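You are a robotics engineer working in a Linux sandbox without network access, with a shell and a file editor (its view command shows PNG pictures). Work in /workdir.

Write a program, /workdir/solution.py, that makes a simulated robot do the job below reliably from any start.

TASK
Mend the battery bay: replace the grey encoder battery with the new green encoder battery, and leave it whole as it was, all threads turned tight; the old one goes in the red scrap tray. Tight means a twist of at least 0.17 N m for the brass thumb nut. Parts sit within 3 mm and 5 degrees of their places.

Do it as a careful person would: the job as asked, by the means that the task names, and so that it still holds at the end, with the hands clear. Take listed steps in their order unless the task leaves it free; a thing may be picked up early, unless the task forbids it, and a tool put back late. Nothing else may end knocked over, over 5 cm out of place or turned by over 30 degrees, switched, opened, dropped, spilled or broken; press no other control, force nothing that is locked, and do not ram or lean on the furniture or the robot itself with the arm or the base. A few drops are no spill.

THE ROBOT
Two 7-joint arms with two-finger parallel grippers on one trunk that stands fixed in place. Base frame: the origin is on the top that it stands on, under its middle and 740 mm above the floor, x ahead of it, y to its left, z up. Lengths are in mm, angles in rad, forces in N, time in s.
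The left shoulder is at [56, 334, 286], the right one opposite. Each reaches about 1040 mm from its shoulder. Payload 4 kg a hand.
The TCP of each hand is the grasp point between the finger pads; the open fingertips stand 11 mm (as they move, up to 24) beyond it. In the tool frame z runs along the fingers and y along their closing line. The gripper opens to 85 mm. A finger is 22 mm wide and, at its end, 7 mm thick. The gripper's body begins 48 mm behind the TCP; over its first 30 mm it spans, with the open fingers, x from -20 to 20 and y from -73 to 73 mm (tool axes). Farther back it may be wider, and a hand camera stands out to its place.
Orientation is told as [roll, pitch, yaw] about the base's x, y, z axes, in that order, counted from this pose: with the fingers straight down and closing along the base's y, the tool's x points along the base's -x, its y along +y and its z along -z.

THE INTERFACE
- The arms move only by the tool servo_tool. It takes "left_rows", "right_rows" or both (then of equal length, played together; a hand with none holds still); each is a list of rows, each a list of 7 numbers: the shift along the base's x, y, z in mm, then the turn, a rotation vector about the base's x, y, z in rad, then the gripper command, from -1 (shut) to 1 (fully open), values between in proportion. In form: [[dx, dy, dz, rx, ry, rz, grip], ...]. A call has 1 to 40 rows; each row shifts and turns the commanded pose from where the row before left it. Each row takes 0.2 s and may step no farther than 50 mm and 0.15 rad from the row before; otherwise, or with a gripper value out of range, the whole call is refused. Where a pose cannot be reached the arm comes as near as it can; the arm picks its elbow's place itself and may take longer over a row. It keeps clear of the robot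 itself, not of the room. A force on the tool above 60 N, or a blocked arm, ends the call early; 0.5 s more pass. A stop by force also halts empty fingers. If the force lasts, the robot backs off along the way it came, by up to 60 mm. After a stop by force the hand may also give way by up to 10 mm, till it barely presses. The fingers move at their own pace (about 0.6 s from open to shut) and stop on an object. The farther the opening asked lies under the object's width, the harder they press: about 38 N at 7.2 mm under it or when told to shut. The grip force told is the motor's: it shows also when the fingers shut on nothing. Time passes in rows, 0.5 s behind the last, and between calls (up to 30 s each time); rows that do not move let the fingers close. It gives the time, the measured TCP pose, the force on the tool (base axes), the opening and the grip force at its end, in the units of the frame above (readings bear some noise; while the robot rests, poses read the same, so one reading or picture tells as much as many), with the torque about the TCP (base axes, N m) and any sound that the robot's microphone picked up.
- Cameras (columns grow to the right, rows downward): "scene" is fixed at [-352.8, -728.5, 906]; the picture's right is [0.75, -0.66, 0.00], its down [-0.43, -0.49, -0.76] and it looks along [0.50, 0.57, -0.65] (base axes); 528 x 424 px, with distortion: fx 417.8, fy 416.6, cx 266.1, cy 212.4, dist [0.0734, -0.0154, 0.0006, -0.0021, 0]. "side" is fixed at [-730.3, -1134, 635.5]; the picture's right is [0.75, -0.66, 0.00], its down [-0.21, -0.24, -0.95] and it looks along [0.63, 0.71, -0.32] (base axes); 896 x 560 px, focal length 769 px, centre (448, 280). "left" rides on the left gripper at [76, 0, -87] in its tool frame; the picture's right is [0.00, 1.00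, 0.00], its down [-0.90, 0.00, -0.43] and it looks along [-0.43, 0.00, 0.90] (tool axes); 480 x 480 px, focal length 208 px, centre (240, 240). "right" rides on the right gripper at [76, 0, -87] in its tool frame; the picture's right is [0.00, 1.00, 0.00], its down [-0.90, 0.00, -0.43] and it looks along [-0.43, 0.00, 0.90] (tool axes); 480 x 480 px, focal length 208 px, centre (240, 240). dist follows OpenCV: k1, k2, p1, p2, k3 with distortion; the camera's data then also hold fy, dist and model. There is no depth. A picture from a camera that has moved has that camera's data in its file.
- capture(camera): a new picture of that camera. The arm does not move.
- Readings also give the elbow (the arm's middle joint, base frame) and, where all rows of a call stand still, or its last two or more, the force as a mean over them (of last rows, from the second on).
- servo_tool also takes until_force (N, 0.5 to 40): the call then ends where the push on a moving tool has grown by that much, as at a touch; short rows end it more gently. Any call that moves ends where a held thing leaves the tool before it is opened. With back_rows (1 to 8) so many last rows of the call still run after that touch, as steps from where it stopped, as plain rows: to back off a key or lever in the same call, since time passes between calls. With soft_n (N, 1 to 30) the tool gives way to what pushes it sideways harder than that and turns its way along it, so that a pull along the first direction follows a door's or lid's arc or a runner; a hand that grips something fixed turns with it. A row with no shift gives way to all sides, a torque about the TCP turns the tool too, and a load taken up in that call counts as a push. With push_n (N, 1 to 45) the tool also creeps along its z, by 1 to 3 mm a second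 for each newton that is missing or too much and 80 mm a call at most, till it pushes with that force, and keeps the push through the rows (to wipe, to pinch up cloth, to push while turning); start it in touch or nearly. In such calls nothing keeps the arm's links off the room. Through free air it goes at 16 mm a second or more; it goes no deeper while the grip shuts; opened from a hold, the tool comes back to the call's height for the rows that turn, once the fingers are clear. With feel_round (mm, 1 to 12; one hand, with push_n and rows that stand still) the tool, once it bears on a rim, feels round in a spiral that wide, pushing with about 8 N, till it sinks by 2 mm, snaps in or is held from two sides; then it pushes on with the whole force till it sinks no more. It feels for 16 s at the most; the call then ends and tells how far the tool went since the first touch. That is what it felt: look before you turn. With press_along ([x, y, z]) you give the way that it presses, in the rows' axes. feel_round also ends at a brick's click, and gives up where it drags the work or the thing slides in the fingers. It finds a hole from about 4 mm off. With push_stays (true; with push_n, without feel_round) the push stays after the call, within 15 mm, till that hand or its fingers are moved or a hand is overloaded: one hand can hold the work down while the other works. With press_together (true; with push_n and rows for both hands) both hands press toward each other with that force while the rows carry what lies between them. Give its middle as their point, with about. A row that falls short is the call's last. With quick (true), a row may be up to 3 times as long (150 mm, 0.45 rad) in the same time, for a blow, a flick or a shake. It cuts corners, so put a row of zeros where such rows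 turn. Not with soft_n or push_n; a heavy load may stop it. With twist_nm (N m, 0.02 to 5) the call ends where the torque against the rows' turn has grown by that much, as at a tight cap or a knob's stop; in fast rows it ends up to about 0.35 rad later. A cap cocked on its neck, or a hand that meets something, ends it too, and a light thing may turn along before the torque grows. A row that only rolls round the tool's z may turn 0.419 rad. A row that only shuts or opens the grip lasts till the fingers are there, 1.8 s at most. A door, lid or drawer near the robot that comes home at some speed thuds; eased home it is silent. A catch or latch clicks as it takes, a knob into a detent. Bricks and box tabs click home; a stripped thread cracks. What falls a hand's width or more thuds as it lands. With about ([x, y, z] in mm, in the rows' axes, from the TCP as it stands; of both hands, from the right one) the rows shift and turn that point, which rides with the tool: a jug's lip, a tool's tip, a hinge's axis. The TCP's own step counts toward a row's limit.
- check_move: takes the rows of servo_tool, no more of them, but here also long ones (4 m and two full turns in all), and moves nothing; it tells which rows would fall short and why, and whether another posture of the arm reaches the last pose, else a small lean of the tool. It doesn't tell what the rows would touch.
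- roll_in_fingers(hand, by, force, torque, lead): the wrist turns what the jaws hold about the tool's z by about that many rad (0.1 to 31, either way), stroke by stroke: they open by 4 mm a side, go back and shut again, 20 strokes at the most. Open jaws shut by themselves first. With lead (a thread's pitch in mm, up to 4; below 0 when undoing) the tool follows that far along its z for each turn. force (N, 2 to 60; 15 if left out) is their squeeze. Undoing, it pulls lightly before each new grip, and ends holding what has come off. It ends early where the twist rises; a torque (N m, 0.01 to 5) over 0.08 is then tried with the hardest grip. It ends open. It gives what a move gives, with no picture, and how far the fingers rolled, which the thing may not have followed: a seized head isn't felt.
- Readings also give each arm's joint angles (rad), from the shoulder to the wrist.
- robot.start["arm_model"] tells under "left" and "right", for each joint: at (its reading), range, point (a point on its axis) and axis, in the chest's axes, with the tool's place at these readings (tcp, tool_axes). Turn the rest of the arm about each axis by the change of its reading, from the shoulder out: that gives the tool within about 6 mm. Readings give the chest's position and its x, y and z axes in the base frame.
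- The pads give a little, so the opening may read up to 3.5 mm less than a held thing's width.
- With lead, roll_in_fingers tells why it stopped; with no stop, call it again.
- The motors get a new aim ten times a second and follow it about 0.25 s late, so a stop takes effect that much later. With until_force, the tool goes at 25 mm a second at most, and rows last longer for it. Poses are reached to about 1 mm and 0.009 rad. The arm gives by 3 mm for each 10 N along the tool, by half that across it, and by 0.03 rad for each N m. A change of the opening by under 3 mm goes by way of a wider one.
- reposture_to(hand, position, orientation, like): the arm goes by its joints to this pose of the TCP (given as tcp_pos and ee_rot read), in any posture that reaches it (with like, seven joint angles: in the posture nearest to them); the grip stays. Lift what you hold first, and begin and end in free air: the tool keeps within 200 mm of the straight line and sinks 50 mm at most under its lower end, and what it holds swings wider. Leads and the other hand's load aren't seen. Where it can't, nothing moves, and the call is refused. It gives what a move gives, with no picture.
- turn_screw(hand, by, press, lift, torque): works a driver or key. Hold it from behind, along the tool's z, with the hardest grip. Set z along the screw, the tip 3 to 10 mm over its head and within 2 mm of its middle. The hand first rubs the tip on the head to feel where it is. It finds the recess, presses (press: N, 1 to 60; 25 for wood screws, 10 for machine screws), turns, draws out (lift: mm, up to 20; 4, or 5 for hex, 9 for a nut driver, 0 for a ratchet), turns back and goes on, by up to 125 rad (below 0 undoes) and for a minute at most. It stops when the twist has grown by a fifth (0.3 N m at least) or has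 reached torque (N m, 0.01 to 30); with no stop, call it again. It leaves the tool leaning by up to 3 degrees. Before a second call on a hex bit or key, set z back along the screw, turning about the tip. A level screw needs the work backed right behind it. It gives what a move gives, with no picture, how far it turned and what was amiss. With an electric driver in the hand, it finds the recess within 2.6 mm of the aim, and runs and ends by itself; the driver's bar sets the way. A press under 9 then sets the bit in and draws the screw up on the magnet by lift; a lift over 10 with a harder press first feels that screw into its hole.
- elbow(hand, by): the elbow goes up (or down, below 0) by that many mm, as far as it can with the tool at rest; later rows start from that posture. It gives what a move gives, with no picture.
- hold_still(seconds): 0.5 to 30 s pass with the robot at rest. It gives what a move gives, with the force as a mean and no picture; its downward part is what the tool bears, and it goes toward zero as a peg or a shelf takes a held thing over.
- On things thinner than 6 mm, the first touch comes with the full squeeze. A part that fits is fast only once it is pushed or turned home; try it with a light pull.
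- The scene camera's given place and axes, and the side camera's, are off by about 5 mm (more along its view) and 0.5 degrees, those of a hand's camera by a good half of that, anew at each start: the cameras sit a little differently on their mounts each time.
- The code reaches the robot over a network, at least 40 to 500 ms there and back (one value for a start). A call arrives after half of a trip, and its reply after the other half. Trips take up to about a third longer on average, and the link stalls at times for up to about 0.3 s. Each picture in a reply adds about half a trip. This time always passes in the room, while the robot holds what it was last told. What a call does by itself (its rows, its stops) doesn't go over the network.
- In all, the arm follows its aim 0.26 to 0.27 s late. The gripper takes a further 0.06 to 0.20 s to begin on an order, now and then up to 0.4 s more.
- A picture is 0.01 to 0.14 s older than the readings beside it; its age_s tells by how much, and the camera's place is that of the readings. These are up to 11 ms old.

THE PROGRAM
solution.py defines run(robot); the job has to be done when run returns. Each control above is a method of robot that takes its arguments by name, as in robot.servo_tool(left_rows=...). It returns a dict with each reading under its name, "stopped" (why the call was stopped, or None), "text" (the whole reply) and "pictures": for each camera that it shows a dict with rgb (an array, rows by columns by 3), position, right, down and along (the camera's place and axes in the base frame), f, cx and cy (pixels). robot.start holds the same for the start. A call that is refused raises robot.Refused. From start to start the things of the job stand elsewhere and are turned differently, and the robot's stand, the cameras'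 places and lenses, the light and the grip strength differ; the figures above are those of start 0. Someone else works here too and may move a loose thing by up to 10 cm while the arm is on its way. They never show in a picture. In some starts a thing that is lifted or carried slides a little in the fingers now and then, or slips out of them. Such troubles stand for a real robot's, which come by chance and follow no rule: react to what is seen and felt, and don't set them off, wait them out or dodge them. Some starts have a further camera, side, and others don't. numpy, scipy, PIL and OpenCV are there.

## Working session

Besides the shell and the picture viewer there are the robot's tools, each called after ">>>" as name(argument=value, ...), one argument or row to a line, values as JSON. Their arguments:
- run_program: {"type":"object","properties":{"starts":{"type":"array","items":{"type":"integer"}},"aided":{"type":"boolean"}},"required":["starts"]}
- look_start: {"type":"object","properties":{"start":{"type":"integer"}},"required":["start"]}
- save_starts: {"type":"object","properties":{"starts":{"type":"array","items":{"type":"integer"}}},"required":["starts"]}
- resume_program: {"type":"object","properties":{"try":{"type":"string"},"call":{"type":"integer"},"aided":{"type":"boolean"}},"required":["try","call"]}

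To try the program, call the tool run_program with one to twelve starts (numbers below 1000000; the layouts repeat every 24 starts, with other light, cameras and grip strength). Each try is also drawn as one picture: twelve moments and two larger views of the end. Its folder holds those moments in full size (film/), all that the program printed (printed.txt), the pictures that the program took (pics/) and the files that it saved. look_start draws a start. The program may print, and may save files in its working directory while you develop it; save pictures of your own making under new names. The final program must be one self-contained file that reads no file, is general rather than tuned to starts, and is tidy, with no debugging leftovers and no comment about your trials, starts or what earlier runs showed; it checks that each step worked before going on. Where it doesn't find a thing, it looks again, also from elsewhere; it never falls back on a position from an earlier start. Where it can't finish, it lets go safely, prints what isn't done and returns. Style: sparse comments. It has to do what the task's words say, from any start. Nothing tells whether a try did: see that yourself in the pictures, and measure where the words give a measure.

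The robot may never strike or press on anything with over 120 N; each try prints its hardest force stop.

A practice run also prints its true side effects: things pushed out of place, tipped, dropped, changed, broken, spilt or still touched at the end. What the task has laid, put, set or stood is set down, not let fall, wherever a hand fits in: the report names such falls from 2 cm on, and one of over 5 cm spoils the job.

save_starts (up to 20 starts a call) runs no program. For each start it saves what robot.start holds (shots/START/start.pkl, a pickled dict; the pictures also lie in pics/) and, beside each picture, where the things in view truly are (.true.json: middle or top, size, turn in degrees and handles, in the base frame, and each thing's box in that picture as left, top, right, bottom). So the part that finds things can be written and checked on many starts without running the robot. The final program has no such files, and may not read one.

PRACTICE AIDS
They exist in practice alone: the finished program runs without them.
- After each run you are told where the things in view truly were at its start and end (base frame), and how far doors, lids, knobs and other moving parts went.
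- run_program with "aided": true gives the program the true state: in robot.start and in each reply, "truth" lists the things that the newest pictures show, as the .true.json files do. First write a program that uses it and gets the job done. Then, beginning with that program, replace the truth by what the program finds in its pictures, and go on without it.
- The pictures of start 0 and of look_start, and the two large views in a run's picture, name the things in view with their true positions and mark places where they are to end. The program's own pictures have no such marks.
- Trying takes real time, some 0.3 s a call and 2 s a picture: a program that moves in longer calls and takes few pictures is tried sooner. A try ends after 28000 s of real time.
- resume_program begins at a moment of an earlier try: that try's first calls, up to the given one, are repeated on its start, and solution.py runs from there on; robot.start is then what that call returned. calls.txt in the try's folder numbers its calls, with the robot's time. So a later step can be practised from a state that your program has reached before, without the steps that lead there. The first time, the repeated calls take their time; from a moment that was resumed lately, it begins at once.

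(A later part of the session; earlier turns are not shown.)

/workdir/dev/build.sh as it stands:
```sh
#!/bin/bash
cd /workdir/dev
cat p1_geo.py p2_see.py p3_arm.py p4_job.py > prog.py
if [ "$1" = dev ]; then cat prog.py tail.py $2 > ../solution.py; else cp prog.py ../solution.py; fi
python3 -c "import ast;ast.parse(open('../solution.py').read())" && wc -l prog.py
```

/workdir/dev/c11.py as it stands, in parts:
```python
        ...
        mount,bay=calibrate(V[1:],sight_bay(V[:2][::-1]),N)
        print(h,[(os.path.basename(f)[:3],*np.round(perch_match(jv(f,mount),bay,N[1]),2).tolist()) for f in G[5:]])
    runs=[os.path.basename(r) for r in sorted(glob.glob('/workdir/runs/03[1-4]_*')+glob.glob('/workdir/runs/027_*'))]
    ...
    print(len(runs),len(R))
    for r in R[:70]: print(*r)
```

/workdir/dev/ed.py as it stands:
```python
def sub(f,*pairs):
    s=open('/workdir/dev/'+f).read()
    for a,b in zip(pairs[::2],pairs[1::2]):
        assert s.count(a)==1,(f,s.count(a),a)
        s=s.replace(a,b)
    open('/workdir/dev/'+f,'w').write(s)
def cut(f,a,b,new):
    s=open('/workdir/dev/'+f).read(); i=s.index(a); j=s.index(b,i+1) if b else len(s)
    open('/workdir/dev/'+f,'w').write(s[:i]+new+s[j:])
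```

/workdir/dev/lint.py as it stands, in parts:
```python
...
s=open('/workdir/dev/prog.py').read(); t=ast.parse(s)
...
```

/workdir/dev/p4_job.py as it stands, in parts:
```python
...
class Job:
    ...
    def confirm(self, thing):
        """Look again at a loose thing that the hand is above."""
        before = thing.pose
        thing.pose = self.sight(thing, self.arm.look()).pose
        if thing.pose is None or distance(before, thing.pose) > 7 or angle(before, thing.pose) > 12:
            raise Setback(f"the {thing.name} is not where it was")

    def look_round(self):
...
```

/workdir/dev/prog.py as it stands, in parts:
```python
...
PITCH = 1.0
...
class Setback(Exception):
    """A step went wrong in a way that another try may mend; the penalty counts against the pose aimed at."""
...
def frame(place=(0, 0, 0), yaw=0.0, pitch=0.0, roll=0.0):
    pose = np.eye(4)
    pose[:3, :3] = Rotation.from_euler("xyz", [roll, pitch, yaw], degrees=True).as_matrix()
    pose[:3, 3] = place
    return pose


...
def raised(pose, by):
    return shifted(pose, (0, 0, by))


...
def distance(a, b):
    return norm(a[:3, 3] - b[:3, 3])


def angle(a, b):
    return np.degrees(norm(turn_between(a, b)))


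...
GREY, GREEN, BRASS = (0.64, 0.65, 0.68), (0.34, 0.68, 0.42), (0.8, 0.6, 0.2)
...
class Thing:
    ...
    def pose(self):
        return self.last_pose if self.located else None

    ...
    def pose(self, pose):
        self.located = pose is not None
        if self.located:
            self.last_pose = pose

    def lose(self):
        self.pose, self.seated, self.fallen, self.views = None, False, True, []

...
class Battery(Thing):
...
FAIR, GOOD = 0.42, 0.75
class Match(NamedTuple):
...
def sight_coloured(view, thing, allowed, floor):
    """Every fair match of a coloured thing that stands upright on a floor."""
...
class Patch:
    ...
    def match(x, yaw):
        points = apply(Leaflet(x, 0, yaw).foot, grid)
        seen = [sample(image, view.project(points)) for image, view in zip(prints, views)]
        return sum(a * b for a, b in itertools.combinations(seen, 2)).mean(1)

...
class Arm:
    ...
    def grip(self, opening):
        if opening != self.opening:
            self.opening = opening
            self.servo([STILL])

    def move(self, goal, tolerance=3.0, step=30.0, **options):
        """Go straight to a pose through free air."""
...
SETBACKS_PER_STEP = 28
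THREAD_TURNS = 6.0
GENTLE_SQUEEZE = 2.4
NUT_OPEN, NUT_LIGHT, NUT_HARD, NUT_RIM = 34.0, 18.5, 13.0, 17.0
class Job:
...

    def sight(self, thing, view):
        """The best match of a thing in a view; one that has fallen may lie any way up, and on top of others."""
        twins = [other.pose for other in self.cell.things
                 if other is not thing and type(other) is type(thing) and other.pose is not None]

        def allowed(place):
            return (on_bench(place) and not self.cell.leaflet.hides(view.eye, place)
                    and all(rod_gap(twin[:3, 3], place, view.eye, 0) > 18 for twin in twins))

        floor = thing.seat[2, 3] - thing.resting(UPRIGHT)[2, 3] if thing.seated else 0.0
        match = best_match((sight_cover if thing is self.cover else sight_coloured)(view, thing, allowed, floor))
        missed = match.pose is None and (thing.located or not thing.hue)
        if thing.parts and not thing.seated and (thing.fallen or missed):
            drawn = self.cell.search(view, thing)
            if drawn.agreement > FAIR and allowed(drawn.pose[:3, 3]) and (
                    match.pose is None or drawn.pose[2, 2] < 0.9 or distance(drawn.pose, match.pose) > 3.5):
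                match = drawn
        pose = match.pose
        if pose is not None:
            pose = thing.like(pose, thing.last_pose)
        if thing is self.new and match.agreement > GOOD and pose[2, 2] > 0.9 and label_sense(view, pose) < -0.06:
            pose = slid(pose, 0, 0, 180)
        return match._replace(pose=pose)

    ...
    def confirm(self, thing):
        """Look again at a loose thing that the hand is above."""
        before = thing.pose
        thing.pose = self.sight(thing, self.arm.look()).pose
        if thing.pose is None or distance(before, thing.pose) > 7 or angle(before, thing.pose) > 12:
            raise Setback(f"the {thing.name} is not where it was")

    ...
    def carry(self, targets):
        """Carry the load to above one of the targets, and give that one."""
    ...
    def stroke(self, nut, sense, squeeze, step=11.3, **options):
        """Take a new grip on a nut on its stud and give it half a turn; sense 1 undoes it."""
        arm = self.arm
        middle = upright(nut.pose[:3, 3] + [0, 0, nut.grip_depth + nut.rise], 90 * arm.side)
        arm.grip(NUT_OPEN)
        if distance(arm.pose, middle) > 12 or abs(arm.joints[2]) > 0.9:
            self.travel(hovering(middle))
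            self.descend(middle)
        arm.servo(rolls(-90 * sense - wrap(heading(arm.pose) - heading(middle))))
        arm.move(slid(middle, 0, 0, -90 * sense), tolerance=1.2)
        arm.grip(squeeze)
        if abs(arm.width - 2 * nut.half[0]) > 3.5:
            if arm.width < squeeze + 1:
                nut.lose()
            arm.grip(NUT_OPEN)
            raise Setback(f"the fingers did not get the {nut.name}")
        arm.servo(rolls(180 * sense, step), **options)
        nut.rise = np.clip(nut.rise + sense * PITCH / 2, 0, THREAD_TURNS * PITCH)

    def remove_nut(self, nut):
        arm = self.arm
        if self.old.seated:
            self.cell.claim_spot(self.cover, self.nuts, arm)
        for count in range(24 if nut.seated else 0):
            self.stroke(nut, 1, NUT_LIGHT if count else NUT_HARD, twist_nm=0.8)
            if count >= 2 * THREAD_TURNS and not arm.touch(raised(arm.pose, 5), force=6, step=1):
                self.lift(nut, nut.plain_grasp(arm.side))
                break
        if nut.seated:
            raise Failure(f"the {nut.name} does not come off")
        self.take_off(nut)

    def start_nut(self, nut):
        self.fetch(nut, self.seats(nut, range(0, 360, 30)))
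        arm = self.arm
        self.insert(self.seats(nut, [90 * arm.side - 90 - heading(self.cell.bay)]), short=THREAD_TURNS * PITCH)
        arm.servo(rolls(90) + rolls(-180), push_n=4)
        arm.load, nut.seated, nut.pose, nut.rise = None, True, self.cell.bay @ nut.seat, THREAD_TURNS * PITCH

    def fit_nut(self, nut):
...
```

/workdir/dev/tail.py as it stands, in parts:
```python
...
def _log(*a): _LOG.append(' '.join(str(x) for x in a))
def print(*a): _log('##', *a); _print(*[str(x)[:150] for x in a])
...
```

```bash
cd /workdir/dev; export OMP_NUM_THREADS=1; python3 - <<'E'
from ed import *
sub('p4_job.py',
'''        """The best match of a thing in a view; one that has fallen may lie any way up, and on top of others."""
''','''        """The best match of a thing in a view; one that has fallen may lie any way up, and on top of others."""
        if thing in self.nuts and thing.fallen:
            self.check_stud(thing, view)
''',
'''    def sight(self, thing, view):
''','''    def check_stud(self, nut, view):
        """Start the step afresh if a nut has dropped onto the top of its thread."""
        seat = self.cell.bay @ nut.seat
        top = raised(seat, THREAD_LENGTH)[:3, 3]
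        matches = sight_coloured(view, nut, lambda place: norm(place - top) < 9, top[2] - nut.half[2])
        if any(match.agreement > GOOD and norm(match.pose[:3, 3] - top) < 3.5 for match in matches):
            nut.pose, nut.seated, nut.rise = seat, True, THREAD_LENGTH
            raise Setback(f"the {nut.name} has dropped onto its stud")

    def sight(self, thing, view):
''',
'THREAD_TURNS = 6.0\n','THREAD_LENGTH = 6.0\n',
'0, THREAD_TURNS * PITCH)','0, THREAD_LENGTH)',
'''            self.stroke(nut, 1, NUT_LIGHT if count else NUT_HARD, twist_nm=0.8)
            if count >= 2 * THREAD_TURNS and not arm.touch''','''            undone = nut.rise == THREAD_LENGTH
            self.stroke(nut, 1, NUT_LIGHT if count or undone else NUT_HARD, twist_nm=0.8)
            if undone and not arm.touch''',
'short=THREAD_TURNS * PITCH)','short=THREAD_LENGTH)',
'nut.seat, THREAD_TURNS * PITCH\n','nut.seat, THREAD_LENGTH\n')
E
cat > x13.py <<'E'
_lift, _insert = Job.lift, Job.insert
_D = dict(rng=None, done=set())
def _want(s, thing, phase):
    if _D['rng'] is None: _D['rng'] = np.random.default_rng(int(abs(s.arm.mount).sum() * 1e6))
    if (thing.name, phase) in _D['done']: return False
    _D['done'].add((thing.name, phase))
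    return _D['rng'].random() < (0.45 if thing in s.nuts else 0.7)
def _let(s, thing):
    arm = s.arm; w, arm.load = arm.opening, None
    _log('#### DROP', thing.name, (arm.pose @ inv(arm.grasp.hand))[:3, 3].round(1))
    arm.grip(arm.width + 10); arm.load = thing; arm.grip(w)
def _l(s, thing, grasp):
    if not (thing.seated and _want(s, thing, 'off')): return _lift(s, thing, grasp)
    hand = s.arm.pose; _lift(s, thing, grasp)
    if _D['rng'].random() < 0.6: s.arm.move(raised(hand, thing.entry), tolerance=0.8, step=10)
    _let(s, thing)
def _in(s, targets, short=0.0):
    thing = s.arm.load
    if not _want(s, thing, 'on'): return _insert(s, targets, short)
    hand = s.carry(targets) @ s.arm.grasp.hand
    if _D['rng'].random() < 0.6: s.arm.move(raised(hand, thing.entry), tolerance=0.8, step=10)
    _let(s, thing)
Job.lift, Job.insert = _l, _in
E
./build.sh dev x13.py; python3 lint.py; grep -n THREAD_ prog.py | cut -c1-140
sed -i 's/for r in R\[:70\]: print(\*r)/for r in [r for r in R if r[0]!="031_start11"]: print(*r)/; s/^        print(h,\[/        if 0: print(h,[/' c11.py; python3 c11.py
```

```text
1735 prog.py
unused local spin grasp
['# A hand that leans sideways on a straight wrist throws the elbow out.', "# Balls about the hand that the robot's controller keeps clear of its own body.", '# The camera cannot check an edgewise grasp, so the thing is sought anew if that one fails.']
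1230:THREAD_LENGTH = 6.0
1347:        top = raised(seat, THREAD_LENGTH)[:3, 3]
1350:            nut.pose, nut.seated, nut.rise = seat, True, THREAD_LENGTH
1601:        nut.rise = np.clip(nut.rise + sense * PITCH / 2, 0, THREAD_LENGTH)
1608:            undone = nut.rise == THREAD_LENGTH
1620:        self.insert(self.seats(nut, [90 * arm.side - 90 - heading(self.cell.bay)]), short=THREAD_LENGTH)
1622:        arm.load, nut.seated, nut.pose, nut.rise = None, True, self.cell.bay @ nut.seat, THREAD_LENGTH
58 109
```

>>> run_program(
  starts=[101,86,88,90,94,97,100,104],
  aided=true,
)

```text
start 101: the program ran to its end; ended at 1347 s after 531 calls; force stops 0; side effects: none; picture: runs/040_start101/film.png
truly, at the start (base frame, mm): battery cover middle [165.0, 0.0, 87.0], turned -90.0 degrees; green encoder battery middle [52.0, -230.0, 13.0], turned 96.0 degrees; brass thumb nut middle [165.0, 56.0, 90.0], turned -90.0 degrees; brass thumb nut middle [165.0, -56.0, 90.0], turned -90.0 degrees; grey encoder battery middle [165.0, 0.0, 63.0], turned -90.0 degrees; red scrap tray top [153.0, 198.0, 4.0], turned -74.0 degrees; battery leaflet middle [311.0, -79.0, 128.0], turned -91.0 degrees; red tape gun middle [-36.0, 644.0, 29.0], turned 10.0 degrees; carton leaflet middle [284.0, 910.0, 133.0], turned -90.0 degrees
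truly, at the end (base frame, mm): battery cover middle [55.0, -57.0, 22.0], turned -41.0 degrees; green encoder battery middle [165.0, 0.0, 63.0], turned -90.0 degrees; brass thumb nut middle [166.0, -130.0, 8.0], turned 29.0 degrees; brass thumb nut middle [54.0, -83.0, 8.0], turned -93.0 degrees; grey encoder battery middle [156.0, 201.0, 17.0], turned -104.0 degrees; red scrap tray top [153.0, 198.0, 4.0], turned -74.0 degrees; gripper leaflet middle [263.0, -690.0, 133.0], turned -90.0 degrees; carton leaflet middle [284.0, 910.0, 133.0], turned -90.0 degrees; red tape gun middle [-36.0, 644.0, 29.0], turned 10.0 degrees; brown carton back top flap middle [4.0, 870.0, 11.0], turned to 0.0 degrees (shut 90.0, open 0.0); jaw sensor middle [55.0, -540.0, 14.0], turned -90.0 degrees
truly, parts that move: brown carton back top flap turns from 90 (shut) to 0 (open) degrees: 0 at the start, 0 to 0 on the way, 0 at the end
Setback: the right thumb nut slipped out of the fingers
Setback: the right thumb nut slipped out of the fingers
Setback: the green battery slipped out of the fingers
Setback: the green battery is not where it was
Setback: the cover slipped out of the fingers
Stopped: there is no room to handle the cover. Not done: refit the cover; refit and tighten the right thumb nut; refit and tighten the left thumb nut;

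start 86: the program ran to its end; ended at 1439 s after 638 calls; force stops 0; side effects: none; picture: runs/040_start86/film.png
truly, at the start (base frame, mm): battery cover middle [115.0, 0.0, 87.0], turned -90.0 degrees; green encoder battery middle [3.0, -142.0, 13.0], turned 12.0 degrees; brass thumb nut middle [115.0, 56.0, 90.0], turned -90.0 degrees; brass thumb nut middle [115.0, -56.0, 90.0], turned -90.0 degrees; grey encoder battery middle [115.0, 0.0, 63.0], turned -90.0 degrees; red scrap tray top [26.0, 143.0, 4.0], turned -78.0 degrees; gripper leaflet middle [214.0, -690.0, 133.0], turned -90.0 degrees; carton leaflet middle [234.0, 910.0, 133.0], turned -90.0 degrees; red tape gun middle [-86.0, 644.0, 29.0], turned 10.0 degrees
truly, at the end (base frame, mm): battery cover middle [115.0, -1.0, 86.0], turned -90.0 degrees; green encoder battery middle [115.0, 0.0, 63.0], turned -90.0 degrees; brass thumb nut middle [115.0, 56.0, 90.0], turned -140.0 degrees; brass thumb nut middle [115.0, -56.0, 90.0], turned 41.0 degrees; grey encoder battery middle [25.0, 142.0, 17.0], turned -79.0 degrees; red scrap tray top [26.0, 143.0, 4.0], turned -78.0 degrees; gripper leaflet middle [214.0, -690.0, 133.0], turned -90.0 degrees; carton leaflet middle [234.0, 910.0, 133.0], turned -90.0 degrees
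Setback: the cover slipped out of the fingers
Setback: the grey battery slipped out of the fingers
Setback: the green battery slipped out of the fingers
Setback: the cover slipped out of the fingers
Setback: the right thumb nut slipped out of the fingers
Setback: the right thumb nut has dropped onto its stud
Setback: the left thumb nut is not where it was
Setback: the left thumb nut is not where it was
The battery bay is mended.

start 88: the program ran to its end; ended at 2860 s after 1159 calls; force stops 0; side effects: none; picture: runs/040_start88/film.png
truly, at the start (base frame, mm): battery cover middle [115.0, 0.0, 87.0], turned -90.0 degrees; green encoder battery middle [71.0, -117.0, 13.0], turned 79.0 degrees; brass thumb nut middle [115.0, 56.0, 90.0], turned -90.0 degrees; brass thumb nut middle [115.0, -56.0, 90.0], turned -90.0 degrees; grey encoder battery middle [115.0, 0.0, 63.0], turned -90.0 degrees; red scrap tray top [49.0, 178.0, 4.0], turned -115.0 degrees; gripper leaflet middle [214.0, -690.0, 133.0], turned -90.0 degrees; carton leaflet middle [234.0, 910.0, 133.0], turned -90.0 degrees; red tape gun middle [-86.0, 644.0, 29.0], turned 10.0 degrees
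truly, at the end (base frame, mm): battery cover middle [116.0, 1.0, 86.0], turned -90.0 degrees; green encoder battery middle [115.0, 0.0, 63.0], turned -90.0 degrees; brass thumb nut middle [115.0, 56.0, 90.0], turned -92.0 degrees; brass thumb nut middle [115.0, -56.0, 90.0], turned -154.0 degrees; grey encoder battery middle [49.0, 176.0, 19.0], turned -85.0 degrees; red scrap tray top [49.0, 178.0, 4.0], turned -115.0 degrees; gripper leaflet middle [214.0, -690.0, 133.0], turned -90.0 degrees; carton leaflet middle [234.0, 910.0, 133.0], turned -90.0 degrees; red tape gun middle [-86.0, 644.0, 29.0], turned 10.0 degrees
Setback: the right thumb nut slipped out of the fingers
Setback: the right thumb nut has dropped onto its stud
Setback: the grey battery slipped out of the fingers
Setback: the grey battery is not where it was
Setback: the grey battery is not where it was
Setback: the grey battery is not where it was
Setback: the grey battery is not where it was
Setback: the grey battery is not where it was
Setback: the grey battery is not where it was
Setback: the grey battery is not where it was
Setback: the grey battery is not where it was
Setback: the grey battery is not where it was
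Setback: the grey battery is not where it was
Setback: the grey battery is not where it was
Setback: the grey battery is not where it was
Setback: the grey battery is not where it was
Setback: the grey battery is not where it was
Setback: the grey battery is not where it was
Setback: the grey battery is not where it was
Setback: the grey battery is not where it was
Setback: the grey battery is not where it was
Setback: the grey battery is not where it was
Setback: the grey battery is not where it was
Setback: the grey battery is not where it was
Setback: the grey battery is not where it was
Setback: the grey battery is not where it was
Setback: the grey battery is not where it was
Setback: the grey battery is not where it was
Setback: the grey battery is not where it was
Setback: the cover slipped out of the fingers
Setback: the right thumb nut slipped out of the fingers
Setback: the right thumb nut slipped out of the fingers
Setback: the left thumb nut is not where it was
Setback: the left thumb nut slipped out of the fingers
Setback: the left thumb nut is not where it was
Setback: the left thumb nut slipped out of the fingers
Setback: the left thumb nut slipped out of the fingers
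Setback: the left thumb nut is not where it was
Setback: the left thumb nut is not where it was
Setback: the left thumb nut slipped out of the fingers
Setback: the left thumb nut is not where it was
Setback: the left thumb nut is not where it was
Setback: the left thumb nut slipped out of the fingers
Setback: the left thumb nut is not where it was
The battery bay is mended.

start 90: the program ran to its end; ended at 2570 s after 1004 calls; force stops 0; side effects: none; picture: runs/040_start90/film.png
truly, at the start (base frame, mm): battery cover middle [165.0, 0.0, 87.0], turned -90.0 degrees; green encoder battery middle [109.0, -195.0, 13.0], turned 143.0 degrees; brass thumb nut middle [165.0, 56.0, 90.0], turned -90.0 degrees; brass thumb nut middle [165.0, -56.0, 90.0], turned -90.0 degrees; grey encoder battery middle [165.0, 0.0, 63.0], turned -90.0 degrees; red scrap tray top [113.0, 171.0, 4.0], turned -101.0 degrees; battery leaflet middle [315.0, -90.0, 128.0], turned -93.0 degrees; red tape gun middle [-36.0, 644.0, 29.0], turned 10.0 degrees; carton leaflet middle [284.0, 910.0, 133.0], turned -90.0 degrees
truly, at the end (base frame, mm): battery cover middle [165.0, 1.0, 86.0], turned -90.0 degrees; green encoder battery middle [165.0, 0.0, 63.0], turned -90.0 degrees; brass thumb nut middle [165.0, 56.0, 90.0], turned -73.0 degrees; brass thumb nut middle [165.0, -56.0, 90.0], turned 41.0 degrees; grey encoder battery middle [115.0, 170.0, 17.0], turned -101.0 degrees; red scrap tray top [113.0, 171.0, 4.0], turned -101.0 degrees; gripper leaflet middle [263.0, -690.0, 133.0], turned -90.0 degrees; carton leaflet middle [284.0, 910.0, 133.0], turned -90.0 degrees; red tape gun middle [-36.0, 644.0, 29.0], turned 10.0 degrees; jaw sensor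 middle [55.0, -540.0, 14.0], turned -90.0 degrees
Setback: the left thumb nut slipped out of the fingers
Setback: the left thumb nut slipped out of the fingers
Setback: the cover slipped out of the fingers
Setback: the cover slipped out of the fingers
Setback: the cover had to be rocked before it can be taken
Setback: the cover slipped out of the fingers
Setback: the cover slipped out of the fingers
Setback: the cover slipped out of the fingers
Setback: the fingers met something on their way down
Setback: something on the bench has been moved
Setback: the green battery slipped out of the fingers
Setback: the cover slipped out of the fingers
Setback: the right thumb nut is not where it was
Setback: the right thumb nut slipped out of the fingers
Setback: the left thumb nut is not where it was
Setback: the left thumb nut is not where it was
Setback: the left thumb nut slipped out of the fingers
Setback: the left thumb nut is not where it was
Setback: the left thumb nut slipped out of the fingers
Setback: the fingers did not get the left thumb nut
Setback: the left thumb nut is not where it was
The battery bay is mended.

start 94: the program ran to its end; ended at 1539 s after 698 calls; force stops 0; side effects: none; picture: runs/040_start94/film.png
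truly, at the start (base frame, mm): battery cover middle [115.0, 0.0, 87.0], turned -90.0 degrees; green encoder battery middle [47.0, -142.0, 13.0], turned -120.0 degrees; brass thumb nut middle [115.0, 56.0, 90.0], turned -90.0 degrees; brass thumb nut middle [115.0, -56.0, 90.0], turned -90.0 degrees; grey encoder battery middle [115.0, 0.0, 63.0], turned -90.0 degrees; red scrap tray top [75.0, 189.0, 4.0], turned -64.0 degrees; gripper leaflet middle [214.0, -690.0, 133.0], turned -90.0 degrees; carton leaflet middle [234.0, 910.0, 133.0], turned -90.0 degrees; red tape gun middle [-86.0, 644.0, 29.0], turned 10.0 degrees
truly, at the end (base frame, mm): battery cover middle [114.0, -1.0, 86.0], turned -90.0 degrees; green encoder battery middle [115.0, 0.0, 63.0], turned -90.0 degrees; brass thumb nut middle [115.0, 56.0, 90.0], turned 175.0 degrees; brass thumb nut middle [115.0, -56.0, 90.0], turned 1.0 degrees; grey encoder battery middle [77.0, 190.0, 17.0], turned -124.0 degrees; red scrap tray top [75.0, 189.0, 4.0], turned -64.0 degrees; gripper leaflet middle [214.0, -690.0, 133.0], turned -90.0 degrees; carton leaflet middle [234.0, 910.0, 133.0], turned -90.0 degrees; red tape gun middle [-86.0, 644.0, 29.0], turned 10.0 degrees
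Setback: the right thumb nut slipped out of the fingers
Setback: the right thumb nut is not where it was
Setback: the right thumb nut is not where it was
Setback: the fingers did not get the right thumb nut
Setback: the right thumb nut is not where it was
Setback: the left thumb nut slipped out of the fingers
Setback: the left thumb nut has dropped onto its stud
Setback: the cover slipped out of the fingers
Setback: the grey battery slipped out of the fingers
Setback: the cover slipped out of the fingers
Setback: the right thumb nut slipped out of the fingers
Setback: the right thumb nut has dropped onto its stud
Setback: the left thumb nut slipped out of the fingers
Setback: the left thumb nut has dropped onto its stud
The battery bay is mended.

start 97: the program ran to its end; ended at 2039 s after 826 calls; force stops 0; side effects: none; picture: runs/040_start97/film.png
truly, at the start (base frame, mm): battery cover middle [115.0, 0.0, 87.0], turned -90.0 degrees; green encoder battery middle [7.0, -244.0, 13.0], turned -95.0 degrees; brass thumb nut middle [115.0, 56.0, 90.0], turned -90.0 degrees; brass thumb nut middle [115.0, -56.0, 90.0], turned -90.0 degrees; grey encoder battery middle [115.0, 0.0, 63.0], turned -90.0 degrees; red scrap tray top [47.0, 183.0, 4.0], turned -103.0 degrees; gripper leaflet middle [214.0, -690.0, 133.0], turned -90.0 degrees; carton leaflet middle [234.0, 910.0, 133.0], turned -90.0 degrees; red tape gun middle [-86.0, 644.0, 29.0], turned 10.0 degrees
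truly, at the end (base frame, mm): battery cover middle [115.0, -1.0, 86.0], turned -90.0 degrees; green encoder battery middle [115.0, 0.0, 63.0], turned -90.0 degrees; brass thumb nut middle [115.0, 56.0, 90.0], turned -20.0 degrees; brass thumb nut middle [115.0, -56.0, 90.0], turned -23.0 degrees; grey encoder battery middle [49.0, 180.0, 19.0], turned -134.0 degrees; red scrap tray top [47.0, 183.0, 4.0], turned -103.0 degrees; gripper leaflet middle [214.0, -690.0, 133.0], turned -90.0 degrees; carton leaflet middle [234.0, 910.0, 133.0], turned -90.0 degrees; red tape gun middle [-86.0, 644.0, 29.0], turned 10.0 degrees
Setback: the cover slipped out of the fingers
Setback: the cover slipped out of the fingers
Setback: the grey battery slipped out of the fingers
Setback: the green battery slipped out of the fingers
Setback: the green battery is not where it was
Setback: the green battery still lies awkwardly
Setback: the green battery is not where it was
Setback: the green battery slipped out of the fingers
Setback: the green battery is not where it was
Setback: the cover slipped out of the fingers
The battery bay is mended.

start 100: the program ran to its end; ended at 1471 s after 569 calls; force stops 0; side effects: eb nut1 is still touched; picture: runs/040_start100/film.png
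truly, at the start (base frame, mm): battery cover middle [115.0, 0.0, 87.0], turned -90.0 degrees; green encoder battery middle [88.0, -133.0, 13.0], turned 97.0 degrees; brass thumb nut middle [115.0, 56.0, 90.0], turned -90.0 degrees; brass thumb nut middle [115.0, -56.0, 90.0], turned -90.0 degrees; grey encoder battery middle [115.0, 0.0, 63.0], turned -90.0 degrees; red scrap tray top [37.0, 196.0, 4.0], turned -75.0 degrees; gripper leaflet middle [214.0, -690.0, 133.0], turned -90.0 degrees; carton leaflet middle [234.0, 910.0, 133.0], turned -90.0 degrees; red tape gun middle [-86.0, 644.0, 29.0], turned 10.0 degrees
truly, at the end (base frame, mm): battery cover middle [115.0, 0.0, 87.0], turned -90.0 degrees; green encoder battery middle [115.0, 0.0, 63.0], turned -90.0 degrees; brass thumb nut middle [99.0, -145.0, 8.0], turned 127.0 degrees; brass thumb nut middle [16.0, -40.0, 58.0], turned 179.0 degrees; grey encoder battery middle [37.0, 195.0, 17.0], turned -46.0 degrees; red scrap tray top [37.0, 196.0, 4.0], turned -75.0 degrees; gripper leaflet middle [214.0, -690.0, 133.0], turned -90.0 degrees; carton leaflet middle [234.0, 910.0, 133.0], turned -90.0 degrees; red tape gun middle [-86.0, 644.0, 29.0], turned 10.0 degrees
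Setback: the right thumb nut slipped out of the fingers
Setback: the right thumb nut is not where it was
Setback: the right thumb nut is not where it was
Setback: the right thumb nut is not where it was
Setback: the right thumb nut is not where it was
Setback: the right thumb nut is not where it was
Setback: the right thumb nut is not where it was
Setback: the left thumb nut slipped out of the fingers
Setback: the left thumb nut has dropped onto its stud
Setback: the cover slipped out of the fingers
Setback: the green battery slipped out of the fingers
Setback: the green battery is not where it was
Setback: the cover slipped out of the fingers
Setback: the right thumb nut slipped out of the fingers
Setback: something was in the way of the right thumb nut
Stopped: there is no room to handle the right thumb nut. Not done: refit and tighten the right thumb nut; refit and tighten the left thumb nut; check

start 104: the program ran to its end; ended at 2402 s after 921 calls; force stops 0; side effects: none; picture: runs/040_start104/film.png
truly, at the start (base frame, mm): battery cover middle [115.0, 0.0, 87.0], turned -90.0 degrees; green encoder battery middle [77.0, -146.0, 13.0], turned 113.0 degrees; brass thumb nut middle [115.0, 56.0, 90.0], turned -90.0 degrees; brass thumb nut middle [115.0, -56.0, 90.0], turned -90.0 degrees; grey encoder battery middle [115.0, 0.0, 63.0], turned -90.0 degrees; red scrap tray top [43.0, 182.0, 4.0], turned -66.0 degrees; gripper leaflet middle [214.0, -690.0, 133.0], turned -90.0 degrees; carton leaflet middle [234.0, 910.0, 133.0], turned -90.0 degrees; red tape gun middle [-86.0, 644.0, 29.0], turned 10.0 degrees
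truly, at the end (base frame, mm): battery cover middle [114.0, -1.0, 86.0], turned -90.0 degrees; brass thumb nut middle [115.0, 56.0, 90.0], turned 157.0 degrees; brass thumb nut middle [115.0, -56.0, 90.0], turned -96.0 degrees; grey encoder battery middle [44.0, 183.0, 17.0], turned -97.0 degrees; red scrap tray top [43.0, 182.0, 4.0], turned -66.0 degrees; gripper leaflet middle [214.0, -690.0, 133.0], turned -90.0 degrees; carton leaflet middle [234.0, 910.0, 133.0], turned -90.0 degrees; red tape gun middle [-86.0, 644.0, 29.0], turned 10.0 degrees
Setback: the right thumb nut slipped out of the fingers
Setback: the right thumb nut has dropped onto its stud
Setback: the cover slipped out of the fingers
Setback: the grey battery slipped out of the fingers
Setback: the green battery slipped out of the fingers
Setback: the green battery is not where it was
Setback: the green battery is not where it was
Setback: the green battery slipped out of the fingers
Setback: the green battery slipped out of the fingers
Setback: the cover slipped out of the fingers
Setback: the right thumb nut slipped out of the fingers
Setback: the right thumb nut is not where it was
Setback: the right thumb nut slipped out of the fingers
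Setback: the right thumb nut has dropped onto its stud
The battery bay is mended.
```

```bash
cd /workdir/dev; ./build.sh; cd ..; grep -n "sight grey\|## Setback: the grey\|DROP grey" runs/040_start88/log.txt | cut -c1-130 | head -32; n=$(grep -n "DROP grey" runs/040_start88/log.txt | cut -d: -f1); sed -n "$n,$((n+30))p" runs/040_start88/log.txt | grep PIC | cut -c1-220 | head -4; echo; grep "sight grey\|## Setback: the grey" runs/040_start88/log.txt | tail -12 | cut -c1-130; echo ---100; n=$(grep -n "DROP right" runs/040_start100/log.txt | head -1 | cut -d: -f1); sed -n "$n,$((n+130))p" runs/040_start100/log.txt | grep "sight right\|## Set\|PIC" | cut -c1-170 | head -36
```

```text
1735 prog.py
284:#### DROP grey battery [116.3  -1.8 130.5]
288:## Setback: the grey battery slipped out of the fingers
290:     sight grey battery 0.78 [105.5  -1.5  62.5] -89.2 up [0. 0. 1.] 16.1s
295:     sight grey battery 0.44 [105.6  -1.4  62.5] -90.0 up [0. 0. 1.] 6.0s
298:     sight grey battery 0.6 [112.7  -1.8  67.9] 76.1 up [ 0.1  1.  -0.2] 8.6s
299:## Setback: the grey battery is not where it was
304:     sight grey battery 0.91 [107.4  -1.3  67.9] -89.6 up [0.  0.8 0.5] 7.9s
305:## Setback: the grey battery is not where it was
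312:     sight grey battery 1.01 [107.6  -1.   68.6] -85.8 up [0.  0.9 0.5] 9.2s
315:     sight grey battery 0.88 [113.6  -1.1  68.8] 95.1 up [ 0.   1.  -0.2] 8.0s
316:## Setback: the grey battery is not where it was
323:     sight grey battery 0.54 [112.7  -1.3  65. ] -89.6 up [0. 1. 0.] 8.4s
324:## Setback: the grey battery is not where it was
327:     sight grey battery 0.68 [113.2  -1.4  65. ] -90.4 up [0. 1. 0.] 9.0s
330:     sight grey battery 0.79 [109.   -1.2  65.2] -87.4 up [0.  1.  0.2] 8.7s
331:## Setback: the grey battery is not where it was
338:     sight grey battery 0.61 [108.   -2.2  67.4] -90.8 up [0.1 0.6 0.8] 10.6s
339:## Setback: the grey battery is not where it was
347:     sight grey battery 0.78 [108.8  -1.2  65.2] -101.3 up [-0.1  1.   0.3] 8.9s
348:## Setback: the grey battery is not where it was
356:     sight grey battery 0.96 [107.1  -1.4  68. ] -90.1 up [0.  0.8 0.6] 8.3s
357:## Setback: the grey battery is not where it was
365:     sight grey battery 1.08 [107.3  -2.   67.7] -85.0 up [0.1 0.9 0.5] 9.6s
368:     sight grey battery 0.83 [112.2  -1.3  65. ] -90.0 up [0. 1. 0.] 8.1s
369:## Setback: the grey battery is not where it was
375:     sight grey battery 0.69 [112.4  -1.6  65. ] -90.2 up [0. 1. 0.] 9.3s
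378:     sight grey battery 0.89 [108.5  -1.9  67.4] -89.7 up [0.  0.9 0.4] 11.1s
379:## Setback: the grey battery is not where it was
387:     sight grey battery 0.56 [108.   -1.8  63. ] -90.3 up [0.  0.3 0.9] 8.9s
388:## Setback: the grey battery is not where it was
397:     sight grey battery 0.77 [107.2  -1.3  65. ] -90.6 up [0. 1. 0.] 8.2s
398:## Setback: the grey battery is not where it was
251 scrap/fetch/pick/locate/look_round/look PIC cov[228,-256,10]y-90.0t0 gre[71,-117,13]y79.0t0 bra[163,-225,8]y95.0t0 bra[83,-192,8]y132.0t0 gre[108,0,69]y-90.0t54 red[49,178,4]y-115.0tNone scr[49,178,13]y-115.0t0
255 scrap/fetch/pick/take/confirm/look PIC cov[228,-256,10]y-90.0t0 gre[71,-117,13]y79.0t0 bra[163,-225,8]y95.0t0 bra[83,-192,8]y132.0t0 gre[108,0,69]y-90.0t54 red[49,178,4]y-115.0tNone scr[49,178,13]y-115.0t0
257 scrap/fetch/pick/take/confirm/look PIC cov[228,-256,10]y-90.0t0 gre[71,-117,13]y79.0t0 bra[163,-225,8]y95.0t0 bra[83,-192,8]y132.0t0 gre[108,0,69]y-90.0t54 red[49,178,4]y-115.0tNone scr[49,178,13]y-115.0t0
261 scrap/fetch/pick/take/confirm/look PIC cov[228,-256,10]y-90.0t0 gre[71,-117,13]y79.0t0 bra[163,-225,8]y95.0t0 bra[83,-192,8]y132.0t0 gre[108,0,69]y-90.0t54 red[49,178,4]y-115.0tNone scr[49,178,13]y-115.0t0

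     sight grey battery 0.82 [108.5  -1.8  64.6] -91.2 up [0.  1.  0.2] 8.6s
## Setback: the grey battery is not where it was
     sight grey battery 0.93 [106.1  -1.6  65.7] -92.2 up [0.  0.8 0.5] 10.8s
## Setback: the grey battery is not where it was
     sight grey battery 0.78 [108.7  -1.5  65. ] -87.0 up [0.  1.  0.3] 8.3s
## Setback: the grey battery is not where it was
     sight grey battery 0.98 [107.1  -1.8  67.9] -90.3 up [0.  0.8 0.6] 8.9s
## Setback: the grey battery is not where it was
     sight grey battery 0.96 [109.   -1.9  67.1] -93.9 up [0.  0.9 0.4] 11.2s
     sight grey battery 0.94 [108.6  -1.6  67.3] -92.4 up [0.  0.9 0.4] 9.2s
     sight grey battery 1.08 [ 47.9 174.8  19. ] -85.2 up [0. 1. 0.] 2.0s
     sight grey battery 0.89 [ 48.2 174.7  19. ] -85.1 up [0. 1. 0.] 6.4s
---100
## Setback: the right thumb nut slipped out of the fingers
112 remove_nut/take_off/lay_aside/relay/locate/look_round/look PIC cov[115,0,87]y-90.0t0 gre[85,-135,13]y102.0t0 bra[115,56,90]y-90.0t0 bra[206,-168,8]y-7.0t0 gre[115,0,6
     sight right thumb nut 0.95 [ 205.1 -167.8    8. ] -0.0 up [0. 0. 1.] 3.9s
119 remove_nut/take_off/lay_aside/relay/pick/take/confirm/look PIC cov[115,0,87]y-90.0t0 gre[85,-135,13]y102.0t0 bra[115,56,90]y-90.0t0 bra[206,-168,8]y-7.0t0 gre[115,0,6
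     sight right thumb nut 0.97 [ 206.8 -166.9    8. ] 0.0 up [0. 0. 1.] 1.5s
121 remove_nut/take_off/lay_aside/relay/pick/take/confirm/look PIC cov[115,0,87]y-90.0t0 gre[85,-135,13]y102.0t0 bra[115,56,90]y-90.0t0 bra[206,-168,8]y-7.0t0 gre[115,0,6
     sight right thumb nut 0.84 [ 206.5 -167.2    8. ] 166.8 up [ 0.  0. -1.] 2.5s
## Setback: the right thumb nut is not where it was
131 remove_nut/take_off/lay_aside/relay/pick/take/confirm/look PIC cov[115,0,87]y-90.0t0 gre[85,-135,13]y102.0t0 bra[115,56,90]y-90.0t0 bra[206,-168,8]y-7.0t0 gre[115,0,6
     sight right thumb nut 0.77 [ 206.5 -167.3    8. ] 167.2 up [ 0.  0. -1.] 2.1s
133 remove_nut/take_off/lay_aside/relay/pick/take/confirm/look PIC cov[115,0,87]y-90.0t0 gre[85,-135,13]y102.0t0 bra[115,56,90]y-90.0t0 bra[206,-168,8]y-7.0t0 gre[115,0,6
     sight right thumb nut 0.87 [ 204.2 -166.9    8. ] 2.0 up [0. 0. 1.] 2.3s
## Setback: the right thumb nut is not where it was
150 remove_nut/take_off/lay_aside/relay/pick/take/confirm/look PIC cov[115,0,87]y-90.0t0 gre[85,-135,13]y102.0t0 bra[115,56,90]y-90.0t0 bra[206,-168,8]y-7.0t0 gre[115,0,6
     sight right thumb nut 1.1 [ 207.3 -167.2    8. ] 179.8 up [ 0.  0. -1.] 2.7s
## Setback: the right thumb nut is not where it was
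160 remove_nut/take_off/lay_aside/relay/pick/take/confirm/look PIC cov[115,0,87]y-90.0t0 gre[85,-135,13]y102.0t0 bra[115,56,90]y-90.0t0 bra[206,-168,8]y-7.0t0 gre[115,0,6
     sight right thumb nut 0.95 [ 207.8 -167.     8. ] 179.1 up [ 0.  0. -1.] 2.5s
162 remove_nut/take_off/lay_aside/relay/pick/take/confirm/look PIC cov[115,0,87]y-90.0t0 gre[85,-135,13]y102.0t0 bra[115,56,90]y-90.0t0 bra[206,-168,8]y-7.0t0 gre[115,0,6
     sight right thumb nut 0.96 [ 207.5 -166.9    8. ] 4.0 up [0. 0. 1.] 2.7s
## Setback: the right thumb nut is not where it was
176 remove_nut/take_off/lay_aside/relay/pick/take/confirm/look PIC cov[115,0,87]y-90.0t0 gre[85,-135,13]y102.0t0 bra[115,56,90]y-90.0t0 bra[206,-168,8]y-7.0t0 gre[115,0,6
     sight right thumb nut 0.93 [ 207.5 -167.3    8. ] -177.1 up [ 0.  0. -1.] 3.1s
## Setback: the right thumb nut is not where it was
185 remove_nut/take_off/lay_aside/relay/pick/take/confirm/look PIC cov[115,0,87]y-90.0t0 gre[85,-135,13]y102.0t0 bra[115,56,90]y-90.0t0 bra[206,-168,8]y-7.0t0 gre[115,0,6
     sight right thumb nut 0.94 [ 207.7 -167.     8. ] -177.9 up [ 0.  0. -1.] 3.5s
187 remove_nut/take_off/lay_aside/relay/pick/take/confirm/look PIC cov[115,0,87]y-90.0t0 gre[85,-135,13]y102.0t0 bra[115,56,90]y-90.0t0 bra[206,-168,8]y-7.0t0 gre[115,0,6
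     sight right thumb nut 0.95 [ 207.5 -166.8    8. ] 8.0 up [0. 0. 1.] 3.4s
## Setback: the right thumb nut is not where it was
198 remove_nut/take_off/lay_aside/relay/pick/take/confirm/look PIC cov[115,0,87]y-90.0t0 gre[85,-135,13]y102.0t0 bra[115,56,90]y-90.0t0 bra[206,-168,8]y-7.0t0 gre[115,0,6
     sight right thumb nut 0.99 [ 206.1 -167.1    8. ] 8.0 up [0. 0. 1.] 3.4s
200 remove_nut/take_off/lay_aside/relay/pick/take/confirm/look PIC cov[115,0,87]y-90.0t0 gre[85,-135,13]y102.0t0 bra[115,56,90]y-90.0t0 bra[206,-168,8]y-7.0t0 gre[115,0,6
     sight right thumb nut 0.95 [ 205.9 -167.6    8. ] 8.0 up [0. 0. 1.] 2.9s
213 remove_nut/take_off/lay_aside/relay/set_down/look PIC cov[115,0,87]y-90.0t0 gre[85,-135,13]y102.0t0 bra[115,56,90]y-90.0t0 bra[13,-175,134]y-22.0t1 gre[115,0,63]y-90.
```

```bash
cd /workdir/dev; export OMP_NUM_THREADS=1; mkdir -p old8; cp p?_*.py old8/; python3 - <<'E'
from ed import *
sub('p4_job.py',
'''        if thing.pose is None or distance(before, thing.pose) > 7 or angle(before, thing.pose) > 12:
            raise Setback(f"the {thing.name} is not where it was")
''','''        if thing.pose is None or distance(before, thing.pose) > 7:
            raise Setback(f"the {thing.name} is not where it was")
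        if angle(before, thing.pose) > 12:
            # Where the views keep differing on a fallen battery's tilt, the fingers settle it.
            doubtful = isinstance(thing, Battery) and thing.fallen and len(thing.views) > 6
            if not doubtful or angle(before, thing.pose) > 40:
                raise Setback(f"the {thing.name} does not lie as it seemed to")
            thing.pose = before
''')
E
./build.sh; python3 mkres.py 040_start88:251:old; ./build.sh dev x12.py
```

```text
1741 prog.py
040_start88 call 251 ['grey battery']
1741 prog.py
```

>>> resume_program(
  try="040_start88",
  call=251,
  aided=true,
)

```text
start 88: the program ran to its end; ended at 765 s after 59 calls; force stops 0; side effects: none; picture: runs/041_start88/film.png
truly, at the start (base frame, mm): battery cover middle [115.0, 0.0, 87.0], turned -90.0 degrees; green encoder battery middle [71.0, -117.0, 13.0], turned 79.0 degrees; brass thumb nut middle [115.0, 56.0, 90.0], turned -90.0 degrees; brass thumb nut middle [115.0, -56.0, 90.0], turned -90.0 degrees; grey encoder battery middle [115.0, 0.0, 63.0], turned -90.0 degrees; red scrap tray top [49.0, 178.0, 4.0], turned -115.0 degrees; gripper leaflet middle [214.0, -690.0, 133.0], turned -90.0 degrees; carton leaflet middle [234.0, 910.0, 133.0], turned -90.0 degrees; red tape gun middle [-86.0, 644.0, 29.0], turned 10.0 degrees
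truly, at the end (base frame, mm): battery cover middle [228.0, -256.0, 10.0], turned -90.0 degrees; green encoder battery middle [71.0, -117.0, 13.0], turned 79.0 degrees; brass thumb nut middle [163.0, -225.0, 8.0], turned 95.0 degrees; brass thumb nut middle [83.0, -192.0, 8.0], turned 132.0 degrees; grey encoder battery middle [50.0, 175.0, 19.0], turned -85.0 degrees; red scrap tray top [49.0, 178.0, 4.0], turned -115.0 degrees; gripper leaflet middle [214.0, -690.0, 133.0], turned -90.0 degrees; carton leaflet middle [234.0, 910.0, 133.0], turned -90.0 degrees; red tape gun middle [-86.0, 644.0, 29.0], turned 10.0 degrees
Setback: the grey battery does not lie as it seemed to
Setback: the grey battery does not lie as it seemed to
Setback: the grey battery does not lie as it seemed to
Setback: the grey battery does not lie as it seemed to
Setback: the grey battery does not lie as it seemed to
Setback: the grey battery is not where it was
Setback: the grey battery is not where it was
The battery bay is mended.
```

```bash
cd /workdir; grep "sight grey\|## " runs/041*/log.txt | cut -c1-130 | head -40; cd dev; ./build.sh; python3 lint.py
```

```text
     sight grey battery 0.8 [105.5  -1.5  62.5] -89.9 up [0. 0. 1.] 12.5s
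     sight grey battery 0.93 [107.7  -1.2  67.5] -92.7 up [-0.1  0.6  0.8] 6.5s
## Setback: the grey battery does not lie as it seemed to
     sight grey battery 0.55 [113.   -1.8  65. ] -90.0 up [0. 1. 0.] 6.3s
## Setback: the grey battery does not lie as it seemed to
     sight grey battery 0.9 [108.3  -1.4  61.7] -91.3 up [0.  0.3 0.9] 6.0s
## Setback: the grey battery does not lie as it seemed to
     sight grey battery 0.74 [107.1  -1.5  65. ] -90.2 up [0. 1. 0.] 5.7s
## Setback: the grey battery does not lie as it seemed to
     sight grey battery 0.88 [107.2  -2.1  67.7] -87.2 up [0.  0.8 0.5] 5.9s
## Setback: the grey battery does not lie as it seemed to
     sight grey battery 0.73 [113.9  -1.9  65. ] -91.0 up [0. 1. 0.] 5.6s
## Setback: the grey battery is not where it was
     sight grey battery 0.63 [113.6  -1.2  65. ] -91.1 up [0. 1. 0.] 6.9s
     sight grey battery 1.0 [107.3  -1.6  68. ] -88.2 up [0.  0.8 0.5] 8.8s
## Setback: the grey battery is not where it was
     sight grey battery 0.63 [112.4  -1.3  65. ] -89.4 up [0. 1. 0.] 6.9s
     sight grey battery 0.52 [112.5  -1.6  65. ] -89.8 up [0. 1. 0.] 5.5s
     sight grey battery 0.96 [ 50.3 174.4  19. ] -85.4 up [0. 1. 0.] 1.2s
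## The battery bay is mended.
1741 prog.py
unused local spin grasp
['# A hand that leans sideways on a straight wrist throws the elbow out.', "# Balls about the hand that the robot's controller keeps clear of its own body.", "# Where the views keep differing on a fallen battery's tilt, the fingers settle it.", '# The camera cannot check an edgewise grasp, so the thing is sought anew if that one fails.']
```

```bash
cd /workdir/dev; export OMP_NUM_THREADS=1; cmp prog.py ../solution.py && echo clean; python3 - <<'E'
from prog import *
import types
for n,tilt in ((3,30),(8,30),(8,70),(8,5)):
    b=Battery("grey battery",GREY); b.lose(); b.pose=frame((100,0,65)); b.views=[0]*n
    j=types.SimpleNamespace(arm=types.SimpleNamespace(look=lambda:None),sight=lambda t,v:Match(1,1,frame((101,0,65),roll=tilt)))
    try: Job.confirm(j,b); print(n,tilt,'goes on')
    except Setback as s: print(n,tilt,s)
E
awk 'length>120' ../solution.py | wc -l
```

```text
clean
3 30 the grey battery does not lie as it seemed to
8 30 goes on
8 70 the grey battery does not lie as it seemed to
8 5 goes on
0
```

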